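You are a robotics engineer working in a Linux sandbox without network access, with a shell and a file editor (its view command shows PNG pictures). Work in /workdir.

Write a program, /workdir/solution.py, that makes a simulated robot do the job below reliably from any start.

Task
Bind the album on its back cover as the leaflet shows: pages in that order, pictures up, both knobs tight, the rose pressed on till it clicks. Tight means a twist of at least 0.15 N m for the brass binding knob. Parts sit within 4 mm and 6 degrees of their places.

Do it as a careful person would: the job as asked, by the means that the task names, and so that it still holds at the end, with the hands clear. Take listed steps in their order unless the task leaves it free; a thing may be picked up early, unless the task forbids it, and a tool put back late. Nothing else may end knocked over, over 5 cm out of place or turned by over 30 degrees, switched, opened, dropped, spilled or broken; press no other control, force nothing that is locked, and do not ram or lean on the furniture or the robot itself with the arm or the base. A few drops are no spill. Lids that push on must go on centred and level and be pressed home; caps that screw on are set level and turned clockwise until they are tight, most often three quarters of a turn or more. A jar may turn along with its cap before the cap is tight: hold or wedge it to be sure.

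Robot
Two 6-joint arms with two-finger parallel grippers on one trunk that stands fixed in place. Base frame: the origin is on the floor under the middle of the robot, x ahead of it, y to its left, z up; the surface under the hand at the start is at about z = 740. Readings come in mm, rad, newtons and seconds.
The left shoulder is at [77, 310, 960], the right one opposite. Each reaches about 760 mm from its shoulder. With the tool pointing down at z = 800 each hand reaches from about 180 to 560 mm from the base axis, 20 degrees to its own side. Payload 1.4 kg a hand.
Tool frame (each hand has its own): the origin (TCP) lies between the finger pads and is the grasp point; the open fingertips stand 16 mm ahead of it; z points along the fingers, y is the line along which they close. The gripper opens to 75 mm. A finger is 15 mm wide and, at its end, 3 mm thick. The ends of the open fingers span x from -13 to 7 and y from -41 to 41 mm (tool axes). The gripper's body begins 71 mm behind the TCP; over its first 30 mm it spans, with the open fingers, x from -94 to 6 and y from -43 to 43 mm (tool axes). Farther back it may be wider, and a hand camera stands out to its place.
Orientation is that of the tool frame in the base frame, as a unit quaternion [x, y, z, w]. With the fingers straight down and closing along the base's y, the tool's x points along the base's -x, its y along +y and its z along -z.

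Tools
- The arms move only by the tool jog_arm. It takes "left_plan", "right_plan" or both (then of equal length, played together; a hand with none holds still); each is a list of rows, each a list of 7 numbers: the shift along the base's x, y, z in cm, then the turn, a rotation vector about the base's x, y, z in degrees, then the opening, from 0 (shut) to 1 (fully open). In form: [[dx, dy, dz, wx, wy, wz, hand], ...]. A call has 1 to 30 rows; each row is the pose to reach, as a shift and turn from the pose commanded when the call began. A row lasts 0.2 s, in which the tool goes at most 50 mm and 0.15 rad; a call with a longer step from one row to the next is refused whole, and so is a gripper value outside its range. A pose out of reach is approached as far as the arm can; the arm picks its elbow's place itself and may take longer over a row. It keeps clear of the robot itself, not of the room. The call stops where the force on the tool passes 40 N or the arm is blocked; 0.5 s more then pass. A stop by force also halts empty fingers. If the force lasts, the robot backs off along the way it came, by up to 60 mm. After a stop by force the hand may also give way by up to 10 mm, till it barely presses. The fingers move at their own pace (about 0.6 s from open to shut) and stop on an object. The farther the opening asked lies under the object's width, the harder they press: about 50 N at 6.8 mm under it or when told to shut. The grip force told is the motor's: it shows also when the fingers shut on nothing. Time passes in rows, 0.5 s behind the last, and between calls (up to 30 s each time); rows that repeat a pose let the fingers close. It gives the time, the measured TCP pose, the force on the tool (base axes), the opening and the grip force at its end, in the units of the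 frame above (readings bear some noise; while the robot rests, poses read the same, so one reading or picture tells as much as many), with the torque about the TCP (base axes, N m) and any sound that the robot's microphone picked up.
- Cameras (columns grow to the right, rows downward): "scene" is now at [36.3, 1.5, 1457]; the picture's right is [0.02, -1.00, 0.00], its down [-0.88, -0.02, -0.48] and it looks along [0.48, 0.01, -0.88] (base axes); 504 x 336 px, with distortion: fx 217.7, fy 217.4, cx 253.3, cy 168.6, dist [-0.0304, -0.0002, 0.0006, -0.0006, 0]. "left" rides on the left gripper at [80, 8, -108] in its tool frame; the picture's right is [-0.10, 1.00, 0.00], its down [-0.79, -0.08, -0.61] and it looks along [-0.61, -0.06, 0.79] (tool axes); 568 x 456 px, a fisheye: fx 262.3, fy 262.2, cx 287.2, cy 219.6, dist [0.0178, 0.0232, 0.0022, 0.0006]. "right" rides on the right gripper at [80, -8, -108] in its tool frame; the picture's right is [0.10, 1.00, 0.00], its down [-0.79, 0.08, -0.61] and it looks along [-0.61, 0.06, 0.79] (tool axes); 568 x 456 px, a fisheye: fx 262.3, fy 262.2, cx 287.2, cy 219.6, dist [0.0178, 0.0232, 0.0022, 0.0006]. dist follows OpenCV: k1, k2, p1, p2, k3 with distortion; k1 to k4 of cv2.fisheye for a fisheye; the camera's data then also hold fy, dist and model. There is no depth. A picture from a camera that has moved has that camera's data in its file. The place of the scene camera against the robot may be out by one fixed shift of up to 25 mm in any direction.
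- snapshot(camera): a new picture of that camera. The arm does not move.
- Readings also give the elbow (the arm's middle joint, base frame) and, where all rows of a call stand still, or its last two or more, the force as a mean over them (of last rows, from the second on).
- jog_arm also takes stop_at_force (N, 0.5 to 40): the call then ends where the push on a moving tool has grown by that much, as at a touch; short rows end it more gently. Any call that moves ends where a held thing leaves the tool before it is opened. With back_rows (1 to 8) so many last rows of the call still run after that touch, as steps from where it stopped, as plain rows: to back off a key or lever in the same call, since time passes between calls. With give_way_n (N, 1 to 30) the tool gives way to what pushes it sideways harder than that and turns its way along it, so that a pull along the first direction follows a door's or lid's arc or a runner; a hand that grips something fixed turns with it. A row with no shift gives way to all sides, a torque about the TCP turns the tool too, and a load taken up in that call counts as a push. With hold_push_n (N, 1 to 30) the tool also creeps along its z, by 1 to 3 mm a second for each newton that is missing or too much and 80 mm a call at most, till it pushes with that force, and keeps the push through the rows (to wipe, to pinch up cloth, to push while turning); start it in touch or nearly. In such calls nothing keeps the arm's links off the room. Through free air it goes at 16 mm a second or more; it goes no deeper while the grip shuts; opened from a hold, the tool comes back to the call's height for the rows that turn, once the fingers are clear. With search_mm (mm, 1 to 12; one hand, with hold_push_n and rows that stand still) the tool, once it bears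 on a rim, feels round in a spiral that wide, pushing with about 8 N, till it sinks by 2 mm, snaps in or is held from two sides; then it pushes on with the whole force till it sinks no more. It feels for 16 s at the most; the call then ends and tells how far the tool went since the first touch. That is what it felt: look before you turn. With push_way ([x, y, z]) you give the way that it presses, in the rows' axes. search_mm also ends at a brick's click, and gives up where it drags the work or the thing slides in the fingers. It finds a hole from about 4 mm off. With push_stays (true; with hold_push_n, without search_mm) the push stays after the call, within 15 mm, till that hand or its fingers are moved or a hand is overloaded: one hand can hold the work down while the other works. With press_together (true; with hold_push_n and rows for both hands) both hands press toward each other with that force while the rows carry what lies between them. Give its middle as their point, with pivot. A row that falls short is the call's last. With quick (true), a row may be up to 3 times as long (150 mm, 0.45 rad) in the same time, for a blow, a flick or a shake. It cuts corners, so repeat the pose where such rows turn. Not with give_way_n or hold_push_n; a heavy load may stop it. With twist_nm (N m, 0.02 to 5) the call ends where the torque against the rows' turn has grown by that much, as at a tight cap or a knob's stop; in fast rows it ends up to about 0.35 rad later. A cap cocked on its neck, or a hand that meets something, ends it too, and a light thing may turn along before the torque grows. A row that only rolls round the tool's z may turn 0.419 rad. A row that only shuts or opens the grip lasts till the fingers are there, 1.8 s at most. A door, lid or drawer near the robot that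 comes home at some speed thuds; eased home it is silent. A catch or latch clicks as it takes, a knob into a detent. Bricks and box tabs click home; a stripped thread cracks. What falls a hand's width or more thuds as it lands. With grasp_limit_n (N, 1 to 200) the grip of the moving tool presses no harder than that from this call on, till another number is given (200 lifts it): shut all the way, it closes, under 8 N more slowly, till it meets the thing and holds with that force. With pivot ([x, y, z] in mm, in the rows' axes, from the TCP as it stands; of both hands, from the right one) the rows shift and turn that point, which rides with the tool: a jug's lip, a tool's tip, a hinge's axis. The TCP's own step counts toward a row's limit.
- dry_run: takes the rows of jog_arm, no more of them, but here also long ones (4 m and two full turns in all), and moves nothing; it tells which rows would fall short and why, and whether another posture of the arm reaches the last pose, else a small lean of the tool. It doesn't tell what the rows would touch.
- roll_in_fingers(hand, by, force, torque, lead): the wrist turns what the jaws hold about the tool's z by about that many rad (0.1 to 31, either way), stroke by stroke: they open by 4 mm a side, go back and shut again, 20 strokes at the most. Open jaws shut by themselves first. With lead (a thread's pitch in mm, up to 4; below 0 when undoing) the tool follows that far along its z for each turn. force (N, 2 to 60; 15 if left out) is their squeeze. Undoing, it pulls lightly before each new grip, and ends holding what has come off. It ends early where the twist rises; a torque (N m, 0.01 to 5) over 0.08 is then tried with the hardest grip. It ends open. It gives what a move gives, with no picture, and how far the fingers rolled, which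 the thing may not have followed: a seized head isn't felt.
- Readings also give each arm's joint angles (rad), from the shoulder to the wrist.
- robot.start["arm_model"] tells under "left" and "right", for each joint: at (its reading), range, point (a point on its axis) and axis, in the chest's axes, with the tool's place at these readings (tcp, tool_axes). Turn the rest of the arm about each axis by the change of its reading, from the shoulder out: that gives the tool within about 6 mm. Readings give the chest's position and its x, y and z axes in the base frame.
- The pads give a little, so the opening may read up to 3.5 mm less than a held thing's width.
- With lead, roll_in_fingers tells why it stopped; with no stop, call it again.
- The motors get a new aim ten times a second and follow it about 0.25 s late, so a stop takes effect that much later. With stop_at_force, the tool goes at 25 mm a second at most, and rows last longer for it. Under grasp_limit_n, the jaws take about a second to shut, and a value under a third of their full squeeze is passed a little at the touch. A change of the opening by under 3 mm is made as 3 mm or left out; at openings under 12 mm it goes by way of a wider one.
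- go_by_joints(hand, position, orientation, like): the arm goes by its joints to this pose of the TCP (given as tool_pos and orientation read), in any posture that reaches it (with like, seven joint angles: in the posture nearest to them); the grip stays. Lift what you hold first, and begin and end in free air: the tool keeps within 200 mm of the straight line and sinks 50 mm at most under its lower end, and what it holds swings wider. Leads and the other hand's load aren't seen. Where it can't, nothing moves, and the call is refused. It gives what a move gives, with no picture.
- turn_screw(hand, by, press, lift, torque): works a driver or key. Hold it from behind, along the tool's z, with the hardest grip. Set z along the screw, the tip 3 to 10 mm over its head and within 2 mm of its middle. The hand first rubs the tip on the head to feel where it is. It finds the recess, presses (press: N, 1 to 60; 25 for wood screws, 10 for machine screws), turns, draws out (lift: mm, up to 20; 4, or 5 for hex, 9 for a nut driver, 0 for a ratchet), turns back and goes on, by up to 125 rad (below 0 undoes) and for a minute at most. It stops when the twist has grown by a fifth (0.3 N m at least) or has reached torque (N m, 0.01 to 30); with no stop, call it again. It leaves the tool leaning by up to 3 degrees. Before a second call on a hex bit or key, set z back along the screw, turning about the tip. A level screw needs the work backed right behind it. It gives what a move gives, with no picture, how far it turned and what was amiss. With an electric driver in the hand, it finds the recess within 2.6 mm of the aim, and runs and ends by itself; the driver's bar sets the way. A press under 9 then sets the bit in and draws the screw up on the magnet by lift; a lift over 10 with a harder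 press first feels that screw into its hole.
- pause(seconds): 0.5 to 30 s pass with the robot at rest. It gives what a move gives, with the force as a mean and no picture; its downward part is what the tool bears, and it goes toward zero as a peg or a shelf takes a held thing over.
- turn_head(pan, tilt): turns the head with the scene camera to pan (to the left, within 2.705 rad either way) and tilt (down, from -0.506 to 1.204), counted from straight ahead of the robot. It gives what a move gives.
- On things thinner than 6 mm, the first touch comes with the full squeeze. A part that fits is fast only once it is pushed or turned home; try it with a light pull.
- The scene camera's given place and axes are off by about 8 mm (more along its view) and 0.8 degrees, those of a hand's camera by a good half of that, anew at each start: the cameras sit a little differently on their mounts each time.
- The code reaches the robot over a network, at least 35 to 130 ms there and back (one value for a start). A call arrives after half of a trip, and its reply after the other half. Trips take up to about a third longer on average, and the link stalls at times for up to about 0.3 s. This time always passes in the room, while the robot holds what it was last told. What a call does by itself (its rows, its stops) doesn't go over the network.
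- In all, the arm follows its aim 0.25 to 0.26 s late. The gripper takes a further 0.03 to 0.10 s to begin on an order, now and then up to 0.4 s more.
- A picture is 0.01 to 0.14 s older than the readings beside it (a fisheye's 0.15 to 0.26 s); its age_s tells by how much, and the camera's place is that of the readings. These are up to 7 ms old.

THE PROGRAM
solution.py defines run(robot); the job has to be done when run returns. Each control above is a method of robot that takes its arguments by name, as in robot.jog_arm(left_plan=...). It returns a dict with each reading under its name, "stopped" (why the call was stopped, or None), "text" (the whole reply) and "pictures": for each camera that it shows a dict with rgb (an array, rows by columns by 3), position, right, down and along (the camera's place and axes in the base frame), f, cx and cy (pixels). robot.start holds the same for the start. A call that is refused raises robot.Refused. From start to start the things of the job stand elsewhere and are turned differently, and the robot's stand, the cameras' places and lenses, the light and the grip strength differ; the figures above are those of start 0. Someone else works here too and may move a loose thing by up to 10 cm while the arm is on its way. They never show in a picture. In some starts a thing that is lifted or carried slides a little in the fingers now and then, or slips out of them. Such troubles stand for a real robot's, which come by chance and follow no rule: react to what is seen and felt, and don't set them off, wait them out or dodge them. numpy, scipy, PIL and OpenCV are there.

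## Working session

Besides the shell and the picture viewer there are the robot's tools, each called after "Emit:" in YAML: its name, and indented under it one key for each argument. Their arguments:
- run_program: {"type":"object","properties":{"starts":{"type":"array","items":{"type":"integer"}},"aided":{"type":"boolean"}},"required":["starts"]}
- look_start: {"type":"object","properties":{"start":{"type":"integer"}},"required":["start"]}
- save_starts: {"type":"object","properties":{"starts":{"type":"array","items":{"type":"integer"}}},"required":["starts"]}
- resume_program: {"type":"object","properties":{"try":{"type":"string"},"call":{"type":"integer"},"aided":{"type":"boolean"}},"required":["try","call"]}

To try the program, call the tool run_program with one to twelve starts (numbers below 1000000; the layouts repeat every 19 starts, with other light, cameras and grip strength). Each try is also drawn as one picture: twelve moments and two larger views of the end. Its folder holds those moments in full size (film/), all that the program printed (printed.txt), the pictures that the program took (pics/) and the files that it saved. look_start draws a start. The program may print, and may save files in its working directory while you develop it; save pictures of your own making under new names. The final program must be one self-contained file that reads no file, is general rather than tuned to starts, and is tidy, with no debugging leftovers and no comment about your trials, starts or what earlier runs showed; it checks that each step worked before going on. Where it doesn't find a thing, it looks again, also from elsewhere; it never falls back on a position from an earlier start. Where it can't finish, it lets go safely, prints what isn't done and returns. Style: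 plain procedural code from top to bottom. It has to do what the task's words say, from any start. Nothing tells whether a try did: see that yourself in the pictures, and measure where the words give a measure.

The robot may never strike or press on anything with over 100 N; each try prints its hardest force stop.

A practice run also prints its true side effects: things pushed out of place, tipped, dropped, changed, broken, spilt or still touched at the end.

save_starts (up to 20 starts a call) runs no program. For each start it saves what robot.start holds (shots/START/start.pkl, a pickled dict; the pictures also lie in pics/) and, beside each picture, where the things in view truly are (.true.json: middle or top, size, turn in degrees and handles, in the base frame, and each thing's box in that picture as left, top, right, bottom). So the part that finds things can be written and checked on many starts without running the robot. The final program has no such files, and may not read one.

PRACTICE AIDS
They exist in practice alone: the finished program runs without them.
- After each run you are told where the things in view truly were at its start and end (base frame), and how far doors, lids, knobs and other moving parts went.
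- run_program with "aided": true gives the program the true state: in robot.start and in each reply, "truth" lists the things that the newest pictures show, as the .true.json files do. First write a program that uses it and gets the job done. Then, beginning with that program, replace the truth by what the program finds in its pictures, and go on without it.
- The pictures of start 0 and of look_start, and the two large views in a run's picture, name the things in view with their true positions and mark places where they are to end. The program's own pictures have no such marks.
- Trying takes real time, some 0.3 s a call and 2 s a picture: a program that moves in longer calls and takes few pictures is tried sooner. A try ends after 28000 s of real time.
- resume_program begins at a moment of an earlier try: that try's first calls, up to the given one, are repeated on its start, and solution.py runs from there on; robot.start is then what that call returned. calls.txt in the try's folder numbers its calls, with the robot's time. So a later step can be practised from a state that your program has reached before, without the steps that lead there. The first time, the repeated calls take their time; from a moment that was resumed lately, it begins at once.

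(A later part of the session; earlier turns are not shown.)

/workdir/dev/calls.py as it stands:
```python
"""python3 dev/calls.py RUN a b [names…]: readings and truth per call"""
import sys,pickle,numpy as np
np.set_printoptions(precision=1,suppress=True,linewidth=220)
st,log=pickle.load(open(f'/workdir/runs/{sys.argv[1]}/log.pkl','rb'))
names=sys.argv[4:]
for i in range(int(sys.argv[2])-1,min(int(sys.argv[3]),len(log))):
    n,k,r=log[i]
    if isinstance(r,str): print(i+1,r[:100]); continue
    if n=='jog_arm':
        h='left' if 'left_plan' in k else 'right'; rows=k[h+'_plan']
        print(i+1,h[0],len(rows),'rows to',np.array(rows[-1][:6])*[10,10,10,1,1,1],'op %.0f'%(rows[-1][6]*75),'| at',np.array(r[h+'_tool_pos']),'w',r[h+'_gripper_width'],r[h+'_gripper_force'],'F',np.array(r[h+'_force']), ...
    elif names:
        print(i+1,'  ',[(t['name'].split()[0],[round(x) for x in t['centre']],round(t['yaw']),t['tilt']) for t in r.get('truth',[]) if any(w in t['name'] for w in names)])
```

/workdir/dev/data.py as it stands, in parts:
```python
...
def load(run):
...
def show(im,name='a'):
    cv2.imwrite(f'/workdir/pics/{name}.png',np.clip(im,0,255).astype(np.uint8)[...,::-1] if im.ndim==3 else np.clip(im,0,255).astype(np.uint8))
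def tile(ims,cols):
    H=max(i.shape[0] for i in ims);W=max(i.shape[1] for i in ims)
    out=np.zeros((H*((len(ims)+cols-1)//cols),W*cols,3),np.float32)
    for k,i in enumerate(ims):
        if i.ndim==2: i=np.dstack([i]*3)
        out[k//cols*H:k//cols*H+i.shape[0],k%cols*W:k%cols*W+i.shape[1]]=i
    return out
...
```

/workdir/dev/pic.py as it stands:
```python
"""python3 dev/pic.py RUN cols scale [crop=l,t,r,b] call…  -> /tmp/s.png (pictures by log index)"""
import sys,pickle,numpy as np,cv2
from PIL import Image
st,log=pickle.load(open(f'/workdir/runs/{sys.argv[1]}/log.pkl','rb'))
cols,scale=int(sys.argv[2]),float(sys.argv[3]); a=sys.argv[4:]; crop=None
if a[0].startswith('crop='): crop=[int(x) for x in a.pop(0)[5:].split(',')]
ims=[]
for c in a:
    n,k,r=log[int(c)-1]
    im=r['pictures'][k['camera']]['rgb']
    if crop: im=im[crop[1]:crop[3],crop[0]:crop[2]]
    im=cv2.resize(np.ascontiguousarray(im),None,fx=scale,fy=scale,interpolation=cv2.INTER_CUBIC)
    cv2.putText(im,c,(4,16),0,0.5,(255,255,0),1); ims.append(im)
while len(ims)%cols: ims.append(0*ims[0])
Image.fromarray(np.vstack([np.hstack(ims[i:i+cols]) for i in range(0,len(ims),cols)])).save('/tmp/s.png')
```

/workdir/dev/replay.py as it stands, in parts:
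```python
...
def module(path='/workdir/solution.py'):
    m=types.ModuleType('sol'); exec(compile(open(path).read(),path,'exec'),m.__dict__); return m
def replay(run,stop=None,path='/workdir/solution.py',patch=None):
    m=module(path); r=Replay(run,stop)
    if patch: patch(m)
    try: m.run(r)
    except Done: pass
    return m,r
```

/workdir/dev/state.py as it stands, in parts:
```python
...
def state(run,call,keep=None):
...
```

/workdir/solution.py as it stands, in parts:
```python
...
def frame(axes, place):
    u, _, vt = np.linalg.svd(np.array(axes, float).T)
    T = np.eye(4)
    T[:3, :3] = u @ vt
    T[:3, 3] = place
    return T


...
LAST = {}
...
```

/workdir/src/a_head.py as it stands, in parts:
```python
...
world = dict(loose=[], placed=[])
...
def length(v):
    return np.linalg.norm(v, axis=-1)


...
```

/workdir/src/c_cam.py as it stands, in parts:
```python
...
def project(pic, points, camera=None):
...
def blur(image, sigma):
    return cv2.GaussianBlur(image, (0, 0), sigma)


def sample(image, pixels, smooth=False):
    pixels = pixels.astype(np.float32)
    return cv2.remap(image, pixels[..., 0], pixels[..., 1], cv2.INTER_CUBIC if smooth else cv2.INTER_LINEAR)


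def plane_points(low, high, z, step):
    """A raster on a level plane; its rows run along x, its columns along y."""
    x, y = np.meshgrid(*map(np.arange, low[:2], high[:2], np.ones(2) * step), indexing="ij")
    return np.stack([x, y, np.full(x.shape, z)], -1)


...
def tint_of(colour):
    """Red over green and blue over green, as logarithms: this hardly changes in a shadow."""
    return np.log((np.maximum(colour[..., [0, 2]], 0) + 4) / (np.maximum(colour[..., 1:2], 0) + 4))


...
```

```bash
cd /workdir && python3 dev/calls.py 030_start24 621 682 ose front | cut -c1-210; python3 - <<'E'
import pickle
st,log=pickle.load(open('/workdir/runs/030_start24/log.pkl','rb'))
for i in (623,626,628,630,632,635,644,646,651,675):
    r=log[i-1][2]
    print(i,[t for t in r.get('truth',[]) if 'ose' in t['name']])
E
python3 dev/pic.py 030_start24 4 2 crop=190,110,390,310 628 630 632 635 644 646 648 651 657 661 663 675
```

```text
621 l 30 rows to [-158.3  385.9  110.5   -1.2   -4.8  154.8] op 75 | at [276.  435.2 957.5] w 74.8 0.0 F [ 1.5  0.7 -0.3] Mz -0.02   
622 l 3 rows to [ 0.  0.  0.  0. -0. -0.] op 75 | at [275.2 434.5 956.8] w 74.8 0.1 F [ 0.1  0.6 -0.5] Mz 0.0   
623 r 20 rows to [ 196.9  101.5 -110.1   -0.1    0.5  -70. ] op 0 | at [ 476.  -330.3  847.5] w 0.0 45.0 F [ 0.2 -0.7 -0.2] Mz 0.02   
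624    [('purple', [402, 101, 794], -90, 0), ('white', [468, -335, 752], -163, 45)]
625 r 30 rows to [ 10.5  -9.   -1.1   0.1  -1.1 165. ] op 0 | at [ 489.  -339.2  847.2] w 0.0 45.3 F [-0.8 -0.1  0.5] Mz -0.02   
626    [('purple', [402, 101, 794], -90, 0), ('white', [468, -335, 752], -163, 45)]
627 r 9 rows to [44.3 90.2  0.6 -0.3 -0.2 30.1] op 0 | at [ 534.1 -249.6  848.9] w 0.0 45.5 F [-0.1 -0.2 -0.7] Mz 0.02   
628    [('purple', [402, 101, 794], -90, 0), ('white', [468, -335, 752], -163, 45)]
629 r 19 rows to [ -65.3  -93.4  -38.2   14.1  -10.1 -104.4] op 55 | at [ 468.7 -341.7  811. ] w 54.6 0.1 F [1.3 0.3 0. ] Mz 0.0   
630    [('purple', [402, 101, 794], -90, 0), ('white', [468, -335, 752], -163, 45)]
631 r 7 rows to [ -4.5   3.6 -37.2  -0.4   0.   -0. ] op 55 | at [ 464.6 -339.6  773.7] w 54.6 0.1 F [-0.3  0.7 -0.1] Mz -0.03   
632    [('purple', [402, 101, 794], -90, 0), ('white', [468, -335, 752], -163, 45)]
633 r 1 rows to [-2.4  2.  -4.8 -0.3  0.3  0.3] op 55 | at [ 462.3 -337.   768.1] w 54.6 0.1 F [ 0.4 -0.1  1.4] Mz 0.04   
634 r 2 rows to [0. 0. 0. 0. 0. 0.] op 0 | at [ 469.7 -339.5  778.4] w 11.4 58.7 F [-0.1 -0.3  1.3] Mz 0.02 stopped in row 2 (right hand): the force on the tool passed   
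635    [('purple', [402, 101, 794], -90, 0), ('white', [478, -338, 757], -179, 78)]
636 r 2 rows to [0. 0. 0. 0. 0. 0.] op 23 | at [ 469.8 -339.6  778.3] w 23.4 0.1 F [-0.6 -0.6  1. ] Mz 0.0   
637 r 4 rows to [ 0.  0. 45.  0.  0.  0.] op 23 | at [ 467.7 -338.5  818.7] w 23.4 0.0 F [-1.3  0.8 -0.1] Mz 0.02   
638 r 21 rows to [ -21.7    4.5   23.8   15.7   11.3 -104.3] op 0 | at [ 447.7 -333.   843.7] w 0.0 41.3 F [ 0.3 -0.1  0.8] Mz 0.01   
639    [('purple', [402, 101, 794], -90, 0), ('white', [479, -330, 752], -170, 45)]
640 r 30 rows to [ 32.8  -8.8  -0.5  -0.   -0.7 180. ] op 0 | at [ 479.8 -345.3  846.7] w 0.0 40.8 F [-0.6  0.   0.6] Mz 0.01   
641 r 2 rows to [0. 0. 0. 0. 0. 0.] op 0 | at [ 479.8 -345.3  846.7] w 0.0 41.3 F [-0.9 -0.4  1.2] Mz -0.04   
642    [('purple', [402, 101, 794], -90, 0), ('white', [479, -330, 752], -170, 45)]
643 r 9 rows to [44.8 88.6  0.7 -0.3 -0.1 30.1] op 0 | at [ 526.6 -257.1  848. ] w 0.0 40.9 F [-0.6 -0.3  0.6] Mz 0.01   
644    [('purple', [402, 101, 794], -90, 0), ('white', [479, -330, 752], -170, 45)]
645 r 8 rows to [-50.6 -84.7 -47.1  15.1   2.2 -15. ] op 55 | at [ 474.4 -340.7  802.1] w 54.8 0.1 F [-0.3  0.   0.4] Mz 0.0   
646    [('purple', [402, 101, 794], -90, 0), ('white', [479, -330, 752], -170, 45)]
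647 r 7 rows to [  2.8   2.7 -37.1  -0.   -0.3  -0.3] op 55 | at [ 478.8 -338.   765.8] w 54.8 0.0 F [0.3 0.2 0.8] Mz 0.03   
648    [('purple', [402, 101, 794], -90, 0), ('white', [479, -330, 752], -170, 45)]
649 r 1 rows to [-0.5  2.1 -5.9 -0.1  0.5  0.2] op 55 | at [ 475.3 -335.4  758.2] w 54.8 0.0 F [-1.6 -0.2  0.8] Mz -0.01   
650 r 2 rows to [0. 0. 0. 0. 0. 0.] op 0 | at [ 476.2 -335.9  758.4] w 34.0 59.1 F [-1.4  0.5 -0.3] Mz -0.02   
651    [('purple', [402, 101, 794], -90, 0), ('white', [477, -330, 753], -170, 45)]
652 r 2 rows to [ 0.  0. 20.  0.  0.  0.] op 0 | at [ 475.  -335.9  772.3] w 33.6 58.5 F [-0.3  0.  -0.7] Mz -0.02   
653    [('purple', [402, 101, 794], -90, 0), ('white', [476, -330, 766], -170, 45)]
654 r 18 rows to [-77.4 410.8  68.4   0.3   0.2 -15.1] op 0 | at [399.8  75.4 848. ] w 33.8 58.4 F [-0.8 -1.  -0.1] Mz -0.02   
655    [('purple', [402, 101, 794], -90, 0), ('white', [402, 79, 841], 176, 45)]
656 r 7 rows to [  0.4   0.  -20.8   0.2  -0.1  -0. ] op 0 | at [400.7  76.  828.1] w 33.8 60.2 F [0.3 0.1 0.8] Mz 0.04   
657    [('purple', [402, 101, 794], -90, 0), ('white', [404, 79, 821], 176, 46)]
658 r 7 rows to [-1.1  0.8 -0.4 -0.1  0.1  0.3] op 0 | at [400.5  76.6 827.9] w 34.0 59.5 F [ 0.2 -0.2  0.1] Mz -0.02   
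659    [('purple', [402, 101, 794], -90, 0), ('white', [404, 79, 821], 176, 46)]
660 r 7 rows to [-0.6  0.  -0.1 -0.1  0.1 -0. ] op 0 | at [399.3  75.8 826.5] w 33.6 58.6 F [-1.6 -0.1  0.7] Mz 0.03   
661    [('purple', [402, 101, 794], -90, 0), ('white', [403, 79, 820], 177, 46)]
662 r 1 rows to [ 0.   0.  -6.9  0.   0.   0. ] op 0 | at [398.7  76.9 819.9] w 33.6 58.9 F [-1.7 -2.4  0. ] Mz 0.05   
663    [('purple', [402, 101, 794], -90, 0), ('white', [402, 79, 812], 177, 46)]
664 r 1 rows to [ 0.   0.  -1.8  0.   0.   0. ] op 0 | at [399.   77.  819.1] w 33.6 59.2 F [ 0.7 -0.2  0.7] Mz 0.04   
665 r 5 rows to [ -7.6  -8.7 -19.4  -2.4   2.1  -0. ] op 0 | at [398.8  76.1 817. ] w 33.6 59.0 F [-0.2 -0.4  5.9] Mz 0.01   
666 r 5 rows to [ -7.6  -8.7 -19.4  -2.4   2.1  -0. ] op 0 | at [398.4  76.  816. ] w 33.6 59.3 F [-0.7  0.5 11.3] Mz 0.0   
667 r 5 rows to [ -7.6  -8.7 -19.4  -2.4   2.1  -0. ] op 0 | at [397.9  76.  814.6] w 33.6 59.4 F [-2.3  0.1 15.8] Mz 0.04   
668 r 5 rows to [ -7.6  -8.7 -19.4  -2.4   2.1  -0. ] op 0 | at [398.   75.7 813.6] w 33.6 58.7 F [-1.7 -0.3 20.5] Mz 0.0   
669 r 5 rows to [ -7.6  -8.7 -19.4  -2.4   2.1  -0. ] op 0 | at [396.1  74.7 810.8] w 33.6 59.3 F [-1.6 -0.4 26.6] Mz 0.01   
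670 r 5 rows to [ -7.6  -8.7 -19.4  -2.4   2.1  -0. ] op 0 | at [394.9  73.7 805.2] w 33.6 58.7 F [-1.9 -0.6 31.3] Mz 0.01   
671 r 5 rows to [ -7.6  -8.7 -19.4  -2.4   2.1  -0. ] op 0 | at [396.4  76.1 800.9] w 34.0 59.2 F [-1.6  0.1 34.7] Mz -0.02   
672 r 17 rows to [ 52.9  60.6 135.8  17.1 -14.8   0. ] op 0 | at [399.1  79.7 815.8] w 34.0 59.3 F [0.8 2.  1.2] Mz -0.01   
673 r 2 rows to [0. 0. 0. 0. 0. 0.] op 55 | at [396.9  78.5 815.8] w 55.0 0.0 F [-0.3 -0.8  0.4] Mz 0.03   
674 r 4 rows to [ 0.  0. 45.  0.  0.  0.] op 55 | at [395.   75.8 853.9] w 55.0 0.2 F [ 0.4 -0.4 -0.7] Mz -0.01   
675    [('purple', [402, 101, 794], -90, 0), ('white', [403, 89, 806], -169, 0)]
676 r 24 rows to [-119.2 -507.8   97.    -8.5   15.1  -94.4] op 75 | at [ 281.4 -431.   956.4] w 75.0 0.1 F [-0.2 -0.4  0.2] Mz 0.02   
677 l 17 rows to [ 127.5 -359.9 -110.2    0.5   -6.9  -20.2] op 55 | at [400.   75.9 846.9] w 54.8 0.0 F [-1.   1.2  0. ] Mz -0.01   
678 l 3 rows to [  0.   0. -30.   0.   0.   0.] op 55 | at [404.2  77.4 821.8] w 54.8 0.3 F [0.2 0.8 1.6] Mz 0.02   
679    [('purple', [402, 101, 794], -90, 0), ('white', [403, 92, 809], -171, 51)]
680 l 1 rows to [-1.  -1.7 -3.2 -0.   0.4 -0.1] op 55 | at [401.4  78.7 814.5] w 54.8 0.6 F [-0.5  2.1 -0.4] Mz -0.03   
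681    [('purple', [402, 101, 794], -90, 0), ('white', [404, 96, 810], -171, 66)]
682 l 1 rows to [ 0.  -3.5  2.2 -0.5 -0.1 -0.2] op 55 | at [401.5  77.6 815.3] w 55.0 0.4 F [-0.2  1.7  0.7] Mz 0.0   
623 [{'name': 'white cover rose', 'centre': [468.0, -335.0, 752.0], 'size': [35.0, 35.0, 20.0], 'yaw': -163.0, 'tilt': 45, 'foot_top_z': [729.0, 775.0]}]
626 [{'name': 'white cover rose', 'centre': [468.0, -335.0, 752.0], 'size': [35.0, 35.0, 20.0], 'yaw': -163.0, 'tilt': 45, 'foot_top_z': [729.0, 775.0]}]
628 [{'name': 'white cover rose', 'centre': [468.0, -335.0, 752.0], 'size': [35.0, 35.0, 20.0], 'yaw': -163.0, 'tilt': 45, 'foot_top_z': [729.0, 775.0]}]
630 [{'name': 'white cover rose', 'centre': [468.0, -335.0, 752.0], 'size': [35.0, 35.0, 20.0], 'yaw': -163.0, 'tilt': 45, 'foot_top_z': [729.0, 775.0]}]
632 [{'name': 'white cover rose', 'centre': [468.0, -335.0, 752.0], 'size': [35.0, 35.0, 20.0], 'yaw': -163.0, 'tilt': 45, 'foot_top_z': [729.0, 775.0]}]
635 [{'name': 'white cover rose', 'centre': [478.0, -338.0, 757.0], 'size': [35.0, 35.0, 20.0], 'yaw': -179.0, 'tilt': 78, 'foot_top_z': [732.0, 782.0]}]
644 [{'name': 'white cover rose', 'centre': [479.0, -330.0, 752.0], 'size': [35.0, 35.0, 20.0], 'yaw': -170.0, 'tilt': 45, 'foot_top_z': [729.0, 775.0]}]
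646 [{'name': 'white cover rose', 'centre': [479.0, -330.0, 752.0], 'size': [35.0, 35.0, 20.0], 'yaw': -170.0, 'tilt': 45, 'foot_top_z': [729.0, 775.0]}]
651 [{'name': 'white cover rose', 'centre': [477.0, -330.0, 753.0], 'size': [35.0, 35.0, 20.0], 'yaw': -170.0, 'tilt': 45, 'foot_top_z': [729.0, 776.0]}]
675 [{'name': 'white cover rose', 'centre': [403.0, 89.0, 806.0], 'size': [35.0, 35.0, 20.0], 'yaw': -169.0, 'tilt': 0, 'foot_top_z': [796.0, 816.0]}]
```

View /tmp/s.png

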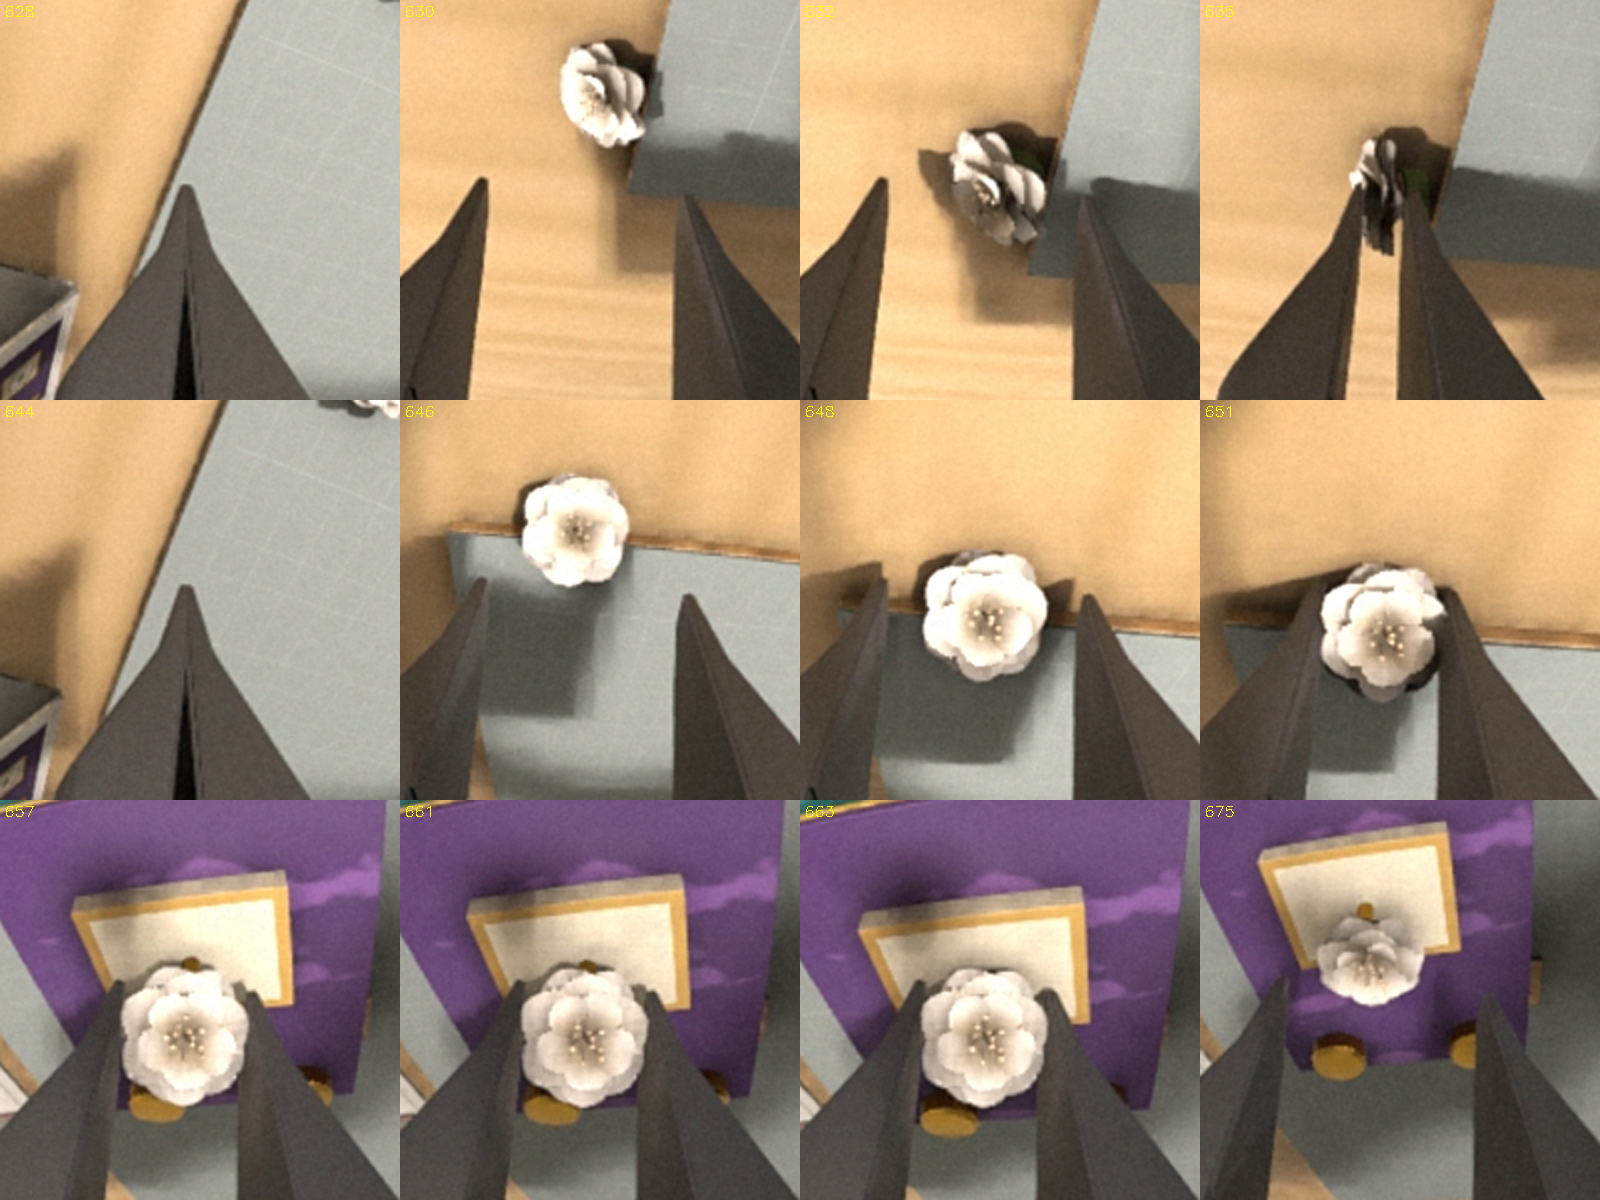

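```bash
cd /workdir; cat dev/t32.py dev/t35.py dev/data.py dev/replay.py dev/state.py; ls runs | tr '\n' ' '; nproc; python3 - <<'E'
import json,glob
for s in range(19):
    f=sorted(glob.glob(f'/workdir/shots/{s}/pics/*scene*.true.json'))
    t=json.load(open(f[0])); t=t if isinstance(t,list) else t.get('things',t)
    d={x['name']:x for x in t}
    r=[x for n,x in d.items() if 'rose' in n]; b=[x for n,x in d.items() if 'back' in n]
    print(s,[(x['centre'],x.get('tilt')) for x in r],[x['centre'][:2] for x in b])
E
```

```text
# collect rose views with true pose -> dev/rose.pkl
from data import *
from state import state
m=module(); out=[]
def near(pics,c):
    for p in pics:
        d=c-p['pose'][:3,3]; u,v=np.round(m.project(p,c)).astype(int)
        if m.length(d)<260 and 40<u<528 and 40<v<416 and p['free'][v,u] and p['located'] and -d[2]/m.length(d)>0.6: yield p
for run in ('007_start0','007_start12','007_start5','007_start18'):
    pics,th=setup(m,run)
    t=[x for x in th if 'rose' in x['name']][0]
    out.append((run,dict(m.world),t['centre'],t['tilt'],list(near(pics,t['centre']))))
keep=[]; s=state('023_start11',None,keep)
c=np.r_[np.array([408,-200])+s.world['album'][:2,3]-[500,150],758]
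out.append(('023',dict(s.world),c,0,list(near(keep,c))))
for o in out: print(o[0],o[2],o[3],len(o[4]))
pickle.dump(out,open('rose.pkl','wb'))
from data import *
import itertools,time
m=module(); D=pickle.load(open('rose.pkl','rb'))
for run,w,c,tilt,pics in D:
    m.world.update(w); m.world['loose']=[]
    th=dict(kind='rose',pose=m.pose(c-[3,-4,10]))
    t0=time.time(); T,s=m.measure_rose(pics[-3:],th,10)
    print(run,'all',m.middle_of(dict(th,pose=T))-c,T[:3,2],'%.2f %.1fs'%(s,time.time()-t0))
    for pr in list(itertools.combinations(pics,2))[:6]:
        T2,s=m.measure_rose(list(pr),th,10); print('    pair',m.middle_of(dict(th,pose=T2))-c,T2[:3,2],'%.2f'%s)
    th['pose']=T
    E=[]
    for p in pics:
        T1,s=m.measure_rose([p],th,6); e=m.middle_of(dict(th,pose=T1))-c; way=(c-p['pose'][:3,3])[:2]; way/=m.length(way)
        E.append('%.1f,%.1f/%.2f'%(e[:2]@way,np.cross(way,e[:2]),s))
    print('    single (along,across)',*E)
import sys,pickle,json,numpy as np,cv2
sys.path.insert(0,'/workdir/dev')
from replay import module
np.set_printoptions(precision=2,suppress=True,linewidth=200)
def load(run):
    pics,world=pickle.load(open(f'/workdir/dev/pics_{run}.pkl','rb'))
    for p in pics:
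        p['colour']=p['rgb'].astype(np.float32); p['grey']=p['colour']@np.array([.3,.55,.15],np.float32)
    s=int(run.split('start')[1])%19
    th={}
    for c in ['scene','left','right']:
        for t in json.load(open(f'/workdir/shots/{s}/pics/000_{c}.true.json'))['things']: th[(t['name'],tuple(t['centre']))]=t
    th=list(th.values())
    mat=[t for t in th if 'board' in t['name']][0]
    off=np.r_[world['board']-mat['centre'][:2],0]
    for t in th: t['centre']=np.array(t['centre'])+off
    return pics,world,th
def show(im,name='a'):
    cv2.imwrite(f'/workdir/pics/{name}.png',np.clip(im,0,255).astype(np.uint8)[...,::-1] if im.ndim==3 else np.clip(im,0,255).astype(np.uint8))
def tile(ims,cols):
    H=max(i.shape[0] for i in ims);W=max(i.shape[1] for i in ims)
    out=np.zeros((H*((len(ims)+cols-1)//cols),W*cols,3),np.float32)
    for k,i in enumerate(ims):
        if i.ndim==2: i=np.dstack([i]*3)
        out[k//cols*H:k//cols*H+i.shape[0],k%cols*W:k%cols*W+i.shape[1]]=i
    return out
def setup(m,run):
    pics,w,th=load(run)
    m.world.update(jig=w['jig'],board=w['board'],album=m.pose([*w['jig'],748]),loose=[],placed=[])
    for p in pics: p['edges']=m.blur(np.sqrt(p['colour']+2),0.6)@m.EDGE_CHANNELS
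    return pics,th
KEY={'red page':'red','teal page':'teal','yellow page':'yellow','front cover':'purple','ring':'ring','knob':'knob','rose':'rose'}
def true_of(m,th,t):
    return min([x for x in th if KEY[t['kind']] in x['name'] and 'shirt' not in x['name'] and 'glove' not in x['name']],key=lambda x:m.length(x['centre']-m.middle_of(t)))
def overlay(m,p,T,kind,P=None,h=40,z=4,image=None):
    c=m.project(p,T[:3,3]+[0,0,6] if P is None else P); u,v=np.clip(np.round(c).astype(int),h,[567-h,455-h])
    im=cv2.resize((p['colour'] if image is None else image)[v-h:v+h,u-h:u+h],None,fx=z,fy=z,interpolation=cv2.INTER_CUBIC)
    for q in m.visible_outline(p,T,kind)[1]:
        x,y=((q-[u-h,v-h]+0.5)*z-0.5).round().astype(int); cv2.circle(im,(int(x),int(y)),1,(0,255,255),-1)
    return im
import pickle, runpy, types, sys, numpy as np
class Done(BaseException): pass
class Replay:
    is_replay=True
    class Refused(Exception): pass
    def __init__(s,run,stop=None):
        s.start,s.log=pickle.load(open(f'/workdir/runs/{run}/log.pkl','rb')); s.i=0; s.stop=stop
    def __getattr__(s,name):
        def call(**k):
            if s.i>=len(s.log) or s.i==s.stop: raise Done()
            n,kk,r=s.log[s.i]
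            if n!=name: print('diverged at',s.i,n,name); raise Done()
            s.i+=1
            if isinstance(r,str): raise s.Refused(r)
            return r
        return call
def module(path='/workdir/solution.py'):
    m=types.ModuleType('sol'); exec(compile(open(path).read(),path,'exec'),m.__dict__); return m
def replay(run,stop=None,path='/workdir/solution.py',patch=None):
    m=module(path); r=Replay(run,stop)
    if patch: patch(m)
    try: m.run(r)
    except Done: pass
    return m,r
"""python3 dev/state.py RUN CALL -> dev/state.pkl with arms/world of that run at that call"""
import sys,pickle,io,contextlib
sys.path.insert(0,'/workdir/dev')
from replay import *
def state(run,call,keep=None):
    def patch(m):
        if keep is not None:
            f=m.look
            def look(robot,arm):
                p=f(robot,arm); p['call']=len(m.LOG); p['load']=dict(arm['load']) if arm['load'] else None; p['width']=arm['width']; keep.append(p); return p
            m.look=look
    with contextlib.redirect_stdout(io.StringIO()):
        m,r=replay(run,call,f'/workdir/runs/{run}/solution.py',patch)
    return m
if __name__=='__main__':
    m=state(sys.argv[1],int(sys.argv[2]))
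    pickle.dump((m.arms,m.world),open(f'/workdir/dev/state_{sys.argv[1]}_{sys.argv[2]}.pkl','wb'))
    print({h:(a['load'] or {}).get('kind') for h,a in m.arms.items()},[t['kind'] for t in m.world['placed']])
002_start1 003_start0 004_start1 004_start16 005_start10 006_start0 006_start5 007_start0 007_start12 007_start18 007_start5 008_start1 009_start1 010_start8 011_start8 012_start8 013_start8 014_start1 014_start11 015_start1 016_start11 017_start11 018_start11 019_start11 020_start11 021_start11 022_start11 023_start11 024_start11 025_start11 026_start11 027_start19 027_start24 027_start30 027_start34 028_start34 029_start34 030_start19 030_start24 030_start26 030_start30 030_start31 030_start37 2
0 [([566.0, -268.0, 758.0], 0)] [[450.0, 0.0]]
1 [([508.0, -393.0, 758.0], 0)] [[450.0, 0.0]]
2 [([557.0, -419.0, 758.0], 0)] [[500.0, 0.0]]
3 [([558.0, -353.0, 758.0], 0)] [[500.0, 0.0]]
4 [([392.0, -364.0, 758.0], 0)] [[500.0, 0.0]]
5 [([468.0, -335.0, 752.0], 45)] [[400.0, 100.0]]
6 [([592.0, -279.0, 758.0], 0)] [[500.0, 50.0]]
7 [([411.0, -244.0, 758.0], 0)] [[400.0, 150.0]]
8 [([399.0, -284.0, 750.0], 0)] [[400.0, 150.0]]
9 [([535.0, -112.0, 758.0], 0)] [[450.0, 50.0]]
10 [([499.0, -314.0, 758.0], 0)] [[450.0, 100.0]]
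11 [([408.0, -200.0, 758.0], 0)] [[500.0, 150.0]]
12 [([518.0, -188.0, 758.0], 0)] [[450.0, 200.0]]
13 [([414.0, -252.0, 758.0], 0)] [[450.0, 100.0]]
14 [([410.0, -344.0, 758.0], 0)] [[400.0, 50.0]]
15 [([591.0, -336.0, 758.0], 0)] [[550.0, 50.0]]
16 [([463.0, -332.0, 750.0], 0)] [[450.0, 100.0]]
17 [([351.0, -340.0, 758.0], 0)] [[400.0, 50.0]]
18 [([529.0, -435.0, 752.0], 45)] [[450.0, 0.0]]
```

```bash
cd /workdir/dev && cat > collect.py <<'E'
"""python3 collect.py RUN.. -> looks_RUN.pkl: all located looks of a run (light), with truth in the program's frame"""
import sys,pickle,numpy as np,json
from state import state
for run in sys.argv[1:]:
    keep=[]; m=state(run,None,keep)
    st,log=pickle.load(open(f'/workdir/runs/{run}/log.pkl','rb'))
    s=int(run.split('start')[1])%19
    th=json.load(open(f'/workdir/shots/{s}/pics/000_scene.true.json'))['things']
    mat=[t for t in th if 'board' in t['name']][0]
    off=np.r_[m.world['board']-mat['centre'][:2],0]
    out=[]
    for p in keep:
        q={k:p[k] for k in p if k not in('colour','grey','edges','free')}
        q['free']=np.packbits(p['free'])
        q['truth']=[dict(t,centre=np.array(t['centre'])+off) for t in log[p['call']-1][2].get('truth',[])]
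        if q['load']: q['load']={k:v for k,v in q['load'].items() if k!='plan'}
        out.append(q)
    w={k:m.world[k] for k in ('jig','board','album')}
    pickle.dump((w,out),open(f'looks_{run}.pkl','wb')); print(run,len(out),len(log),off,flush=True)
E
(python3 collect.py 030_start24 030_start30 030_start19 027_start19 027_start30 > /tmp/c1.txt 2>&1 &) ; python3 collect.py 030_start37 030_start31 030_start26 027_start24 027_start34 029_start34 2>&1 | tail; sleep 5; cat /tmp/c1.txt; df -h /workdir | tail -1
```

```text
/dev/vda        252G  5.5G   76G   7% /
```

```bash
cd /workdir/dev && sleep 240; cat /tmp/c1.txt; ls -la looks_*; ps aux | grep collect | head; free -g
```

```text
030_start24 243 801 [-8.5 -3.5  0. ]
-rw-r--r-- 1 agent agent 197675279 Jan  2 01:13 looks_030_start24.pkl
agent     6078  9.2  0.0   4320   360 ?        S    01:17   0:00 grep collect
               total        used        free      shared  buff/cache   available
Mem:               3           3           0           0           0           0
Swap:              0           0           0
```

```bash
cd /workdir/dev && pkill -f collect.py; sleep 1; cat > collect.py <<'E'
"""python3 collect.py RUN -> looks_RUN.pkl: all looks of a run (light), with truth in the program's frame. ~1GB RAM, one run per process"""
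import sys,pickle,numpy as np,json,io,contextlib
from replay import *
run=sys.argv[1]; out=[]
def patch(m):
    f=m.look
    def look(robot,arm):
        p=f(robot,arm)
        q={k:p[k] for k in p if k not in('colour','grey','edges','free')}
        q.update(free=np.packbits(p['free']),call=len(m.LOG),width=arm['width'],truth=m.LAST.get('truth',[]),
                 load={k:v for k,v in arm['load'].items() if k!='plan'} if arm['load'] else None,
                 album=m.world.get('album'),placed=[dict(kind=t['kind'],pose=t['pose']) for t in m.world['placed']],loose=[dict(kind=t['kind'],pose=t['pose']) for t in m.world['loose']])
        out.append(q); return p
    m.look=look
with contextlib.redirect_stdout(io.StringIO()):
    try: m,r=replay(run,None,f'/workdir/runs/{run}/solution.py',lambda mm:(patch(mm),globals().update(m=mm)))
    except Exception as e: print(e,file=sys.stderr)
s=int(run.split('start')[1])%19
th=json.load(open(f'/workdir/shots/{s}/pics/000_scene.true.json'))['things']
mat=[t for t in th if 'board' in t['name']][0]
off=np.r_[m.world['board']-mat['centre'][:2],0]
for q in out: q['truth']=[dict(t,centre=np.array(t['centre'])+off) for t in q['truth']]
pickle.dump(({k:m.world[k] for k in ('jig','board','album')},out),open(f'looks_{run}.pkl','wb')); print(run,len(out),len(m.LOG),off,flush=True)
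E
export OMP_NUM_THREADS=1 OPENBLAS_NUM_THREADS=1
(for r in 030_start24 030_start30 030_start19 027_start19 027_start30; do python3 collect.py $r; done > /tmp/c1.txt 2>&1 &) ; for r in 030_start37 030_start31 030_start26 027_start24 027_start34 ; do python3 collect.py $r; done 2>&1 | tail; sleep 5; cat /tmp/c1.txt
```

```text
030_start37 242 731 [ 6.5 14.   0. ]
030_start31 190 579 [-1.5  4.   0. ]
numpy/_core/fromnumeric.py:3860: RuntimeWarning: Mean of empty slice.
  return _methods._mean(a, axis=axis, dtype=dtype,
numpy/_core/_methods.py:144: RuntimeWarning: invalid value encountered in scalar divide
  ret = ret.dtype.type(ret / rcount)
At least one array has zero dimension
030_start26 201 603 [ 1.  -6.5  0. ]
027_start24 209 730 [-8.5 -3.5  0. ]
027_start34 255 722 [-1. -6.  0.]
030_start24 243 801 [-8.5 -3.5  0. ]
030_start30 232 702 [-8.  6.  0.]
030_start19 194 510 [-5.  -4.5  0. ]
027_start19 345 1030 [-5.  -4.5  0. ]
```

```bash
cd /workdir/dev && cat > looks.py <<'E'
from data import *
def revive(m,q):
    p=dict(q); p['free']=np.unpackbits(q['free'])[:456*568].reshape(456,568)>0
    p['colour']=p['rgb'].astype(np.float32); p['grey']=p['colour']@np.array([.3,.55,.15],np.float32)
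    p['edges']=m.blur(np.sqrt(p['colour']+2),0.6)@m.EDGE_CHANNELS
    return p
def looks(run): return pickle.load(open(f'/workdir/dev/looks_{run}.pkl','rb'))
E
cat > t40.py <<'E'
# rose dataset -> rose2.pkl : list of (run, world, centre, tilt, yaw, held, light pic)
from looks import *
import glob
m=module(); out=[]
for f in sorted(glob.glob('looks_*.pkl')):
    run=f[6:-4]; w,L=looks(run); last=None; n=0
    for q in L:
        t=[t for t in q['truth'] if 'rose' in t['name']]
        if not t: continue
        t=t[0]; c=t['centre']; p=revive(m,q)
        d=c-p['pose'][:3,3]; u,v=np.round(m.project(p,c)).astype(int)
        held=bool(q['load'] and q['load']['kind']=='rose')
        if m.length(d)<270 and 30<u<538 and 30<v<426 and (p['free'][v,u] or held) and -d[2]/m.length(d)>0.6:
            out.append(dict(run=run,w=w,c=c,tilt=t['tilt'],yaw=t['yaw'],held=held,q=q)); n+=1
    print(run,n)
for run,w,c,tilt,pics in pickle.load(open('rose.pkl','rb')):
    for p in pics:
        q={k:p[k] for k in p if k not in('colour','grey','edges','free')}; q['free']=np.packbits(p['free']); q.setdefault('call',0); q.setdefault('placed',[])
        out.append(dict(run=run,w=w,c=c,tilt=tilt,yaw=0,held=False,q=q))
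pickle.dump(out,open('rose2.pkl','wb')); print(len(out))
ims=[]
for i,o in enumerate(out):
    p=revive(m,o['q']); way=o['c']-p['pose'][:3,3]; way/=m.length(way); r=np.cross(way,[0,0,1]); r/=m.length(r); dn=np.cross(way,r)
    g=m.plane_points([-30,-30],[30,30],0,0.6)[...,:2]
    im=m.sample(p['colour'],m.project(p,o['c']+g@np.array([dn,r])),True).copy()
    cv2.putText(im,'%d %d%s'%(i,o['tilt'],'h'*o['held']+'?'*(not p['located'])),(1,10),0,0.35,(255,0,0),1); ims.append(im)
show(tile(ims,16),'a')
E
python3 t40.py; cat /tmp/c1.txt
```

```text
027_start19 0
027_start24 2
027_start34 6
030_start19 0
030_start24 46
030_start26 1
030_start30 5
030_start31 4
030_start37 19
106
030_start24 243 801 [-8.5 -3.5  0. ]
030_start30 232 702 [-8.  6.  0.]
030_start19 194 510 [-5.  -4.5  0. ]
027_start19 345 1030 [-5.  -4.5  0. ]
```

View /workdir/pics/a.png

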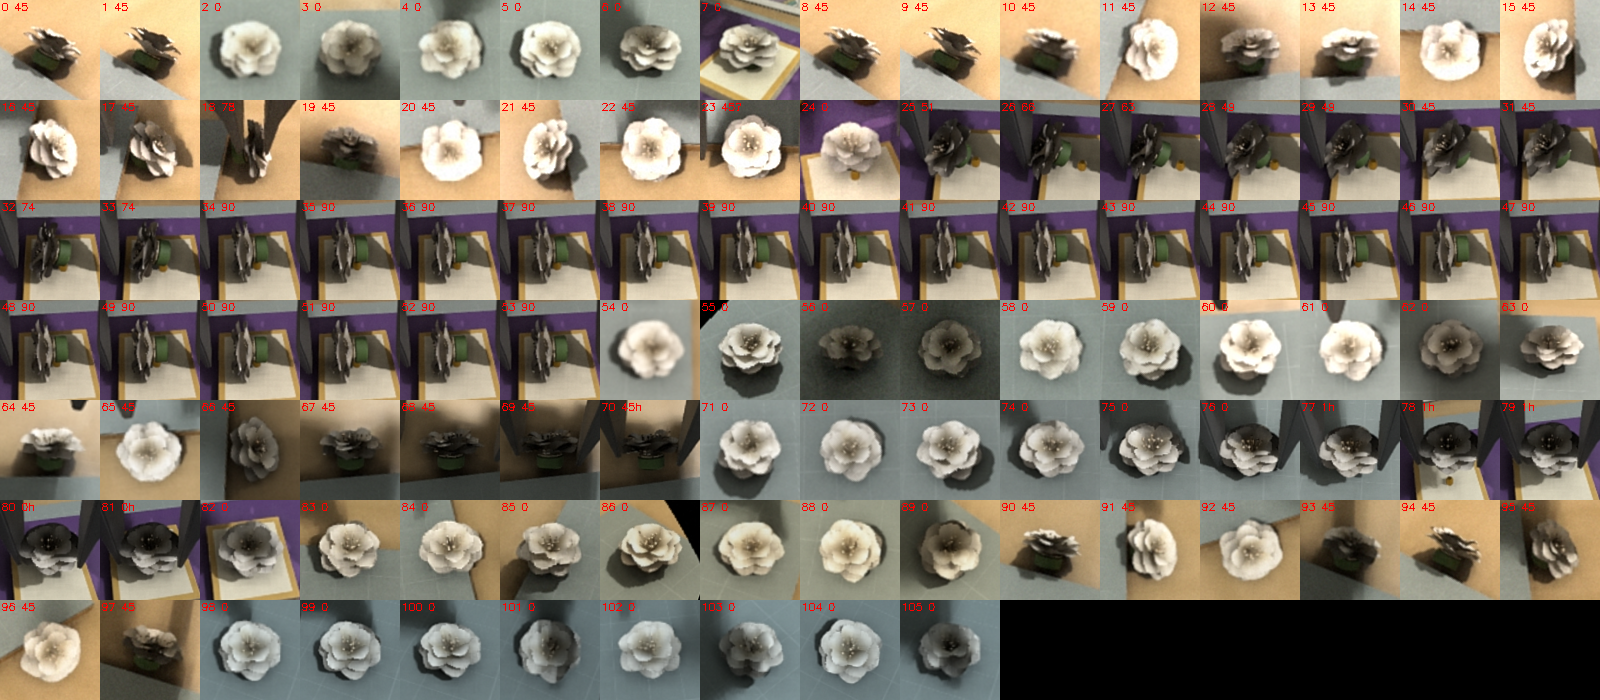

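```bash
cd /workdir/dev && cat > t41.py <<'E'
from looks import *
m=module(); D=pickle.load(open('rose2.pkl','rb'))
sel=[0,2,7,10,11,12,14,16,20,22,24,25,54,56,60,62,64,66,69,76,78,82,84,88,93,96,101,105]
ims=[]
for i in sel:
    o=D[i]; p=revive(m,o['q']); way=o['c']-p['pose'][:3,3]; way/=m.length(way); r=np.cross(way,[0,0,1]); r/=m.length(r); dn=np.cross(way,r)
    g=m.plane_points([-32,-32],[32,32],0,0.6)[...,:2]
    px=m.project(p,o['c']+g@np.array([dn,r]))
    im=m.sample(p['colour'],px,True).copy(); col=m.sample(m.blur(p['colour'],0.8),px)
    t=m.tint_of(col)-p['tint']
    cm=lambda x,lo,hi: cv2.applyColorMap(np.uint8(np.clip((x-lo)/(hi-lo),0,1)*255),cv2.COLORMAP_TURBO)[...,::-1].astype(np.float32)
    cv2.putText(im,'%d'%i,(1,10),0,0.35,(255,0,0),1)
    ims.append(np.vstack([im,cm(t[...,0],-0.1,0.35),cm(t[...,1],-0.4,0.15)]))
    rr=m.length(g); pet=(rr>6)&(rr<11)
    print(i,p['tint'],'petal',np.median(t[pet],0),np.median(col[pet],0).round(),end=' | ' if len(ims)%2 else '\n')
show(tile(ims,14),'a')
E
python3 t41.py
```

```text
0 [-0.   -0.05] petal [ 0.13 -0.23] [66. 57. 41.] | 2 [-0.05 -0.07] petal [ 0.09 -0.05] [211. 203. 177.]
7 [-0.06 -0.08] petal [ 0.11 -0.07] [157. 148. 125.] | 10 [-0.   -0.05] petal [ 0.1  -0.15] [77. 66. 53.]
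11 [-0.   -0.05] petal [ 0.04 -0.04] [251. 243. 218.] | 12 [-0.   -0.05] petal [ 0.13 -0.15] [89. 76. 61.]
14 [-0.   -0.05] petal [ 0.05 -0.05] [253. 241. 216.] | 16 [-0.   -0.05] petal [ 0.1  -0.07] [209. 190. 166.]
20 [-0.   -0.05] petal [ 0.03 -0.04] [254. 248. 226.] | 22 [-0.   -0.05] petal [ 0.03 -0.06] [254. 246. 220.]
24 [-0.   -0.06] petal [ 0.11 -0.06] [186. 166. 144.] | 25 [-0.03 -0.05] petal [ 0.14 -0.14] [46. 41. 34.]
54 [-0.02 -0.06] petal [ 0.1  -0.06] [221. 204. 182.] | 56 [-0.06 -0.09] petal [ 0.14 -0.13] [63. 57. 44.]
60 [-0.03 -0.05] petal [ 0.09 -0.06] [231. 216. 194.] | 62 [-0.02 -0.05] petal [ 0.13 -0.13] [98. 88. 72.]
64 [-0.06 -0.02] petal [ 0.12 -0.14] [70. 65. 55.] | 66 [-0.06 -0.03] petal [ 0.15 -0.15] [66. 60. 49.]
69 [-0.07 -0.02] petal [ 0.13 -0.27] [25. 25. 17.] | 76 [-0.06 -0.02] petal [ 0.11 -0.08] [127. 121. 109.]
78 [-0.06 -0.02] petal [ 0.12 -0.1 ] [52. 49. 43.] | 82 [-0.06 -0.02] petal [ 0.12 -0.1 ] [86. 81. 71.]
84 [-0.04 -0.08] petal [ 0.11 -0.06] [187. 175. 150.] | 88 [-0.01 -0.14] petal [ 0.09 -0.06] [214. 197. 161.]
93 [-0.04 -0.07] petal [ 0.14 -0.23] [30. 31. 18.] | 96 [-0.01 -0.1 ] petal [ 0.1  -0.07] [217. 197. 165.]
101 [-0.14  0.02] petal [ 0.12 -0.09] [93. 95. 88.] | 105 [-0.14  0.02] petal [ 0.12 -0.1 ] [61. 61. 56.]
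```

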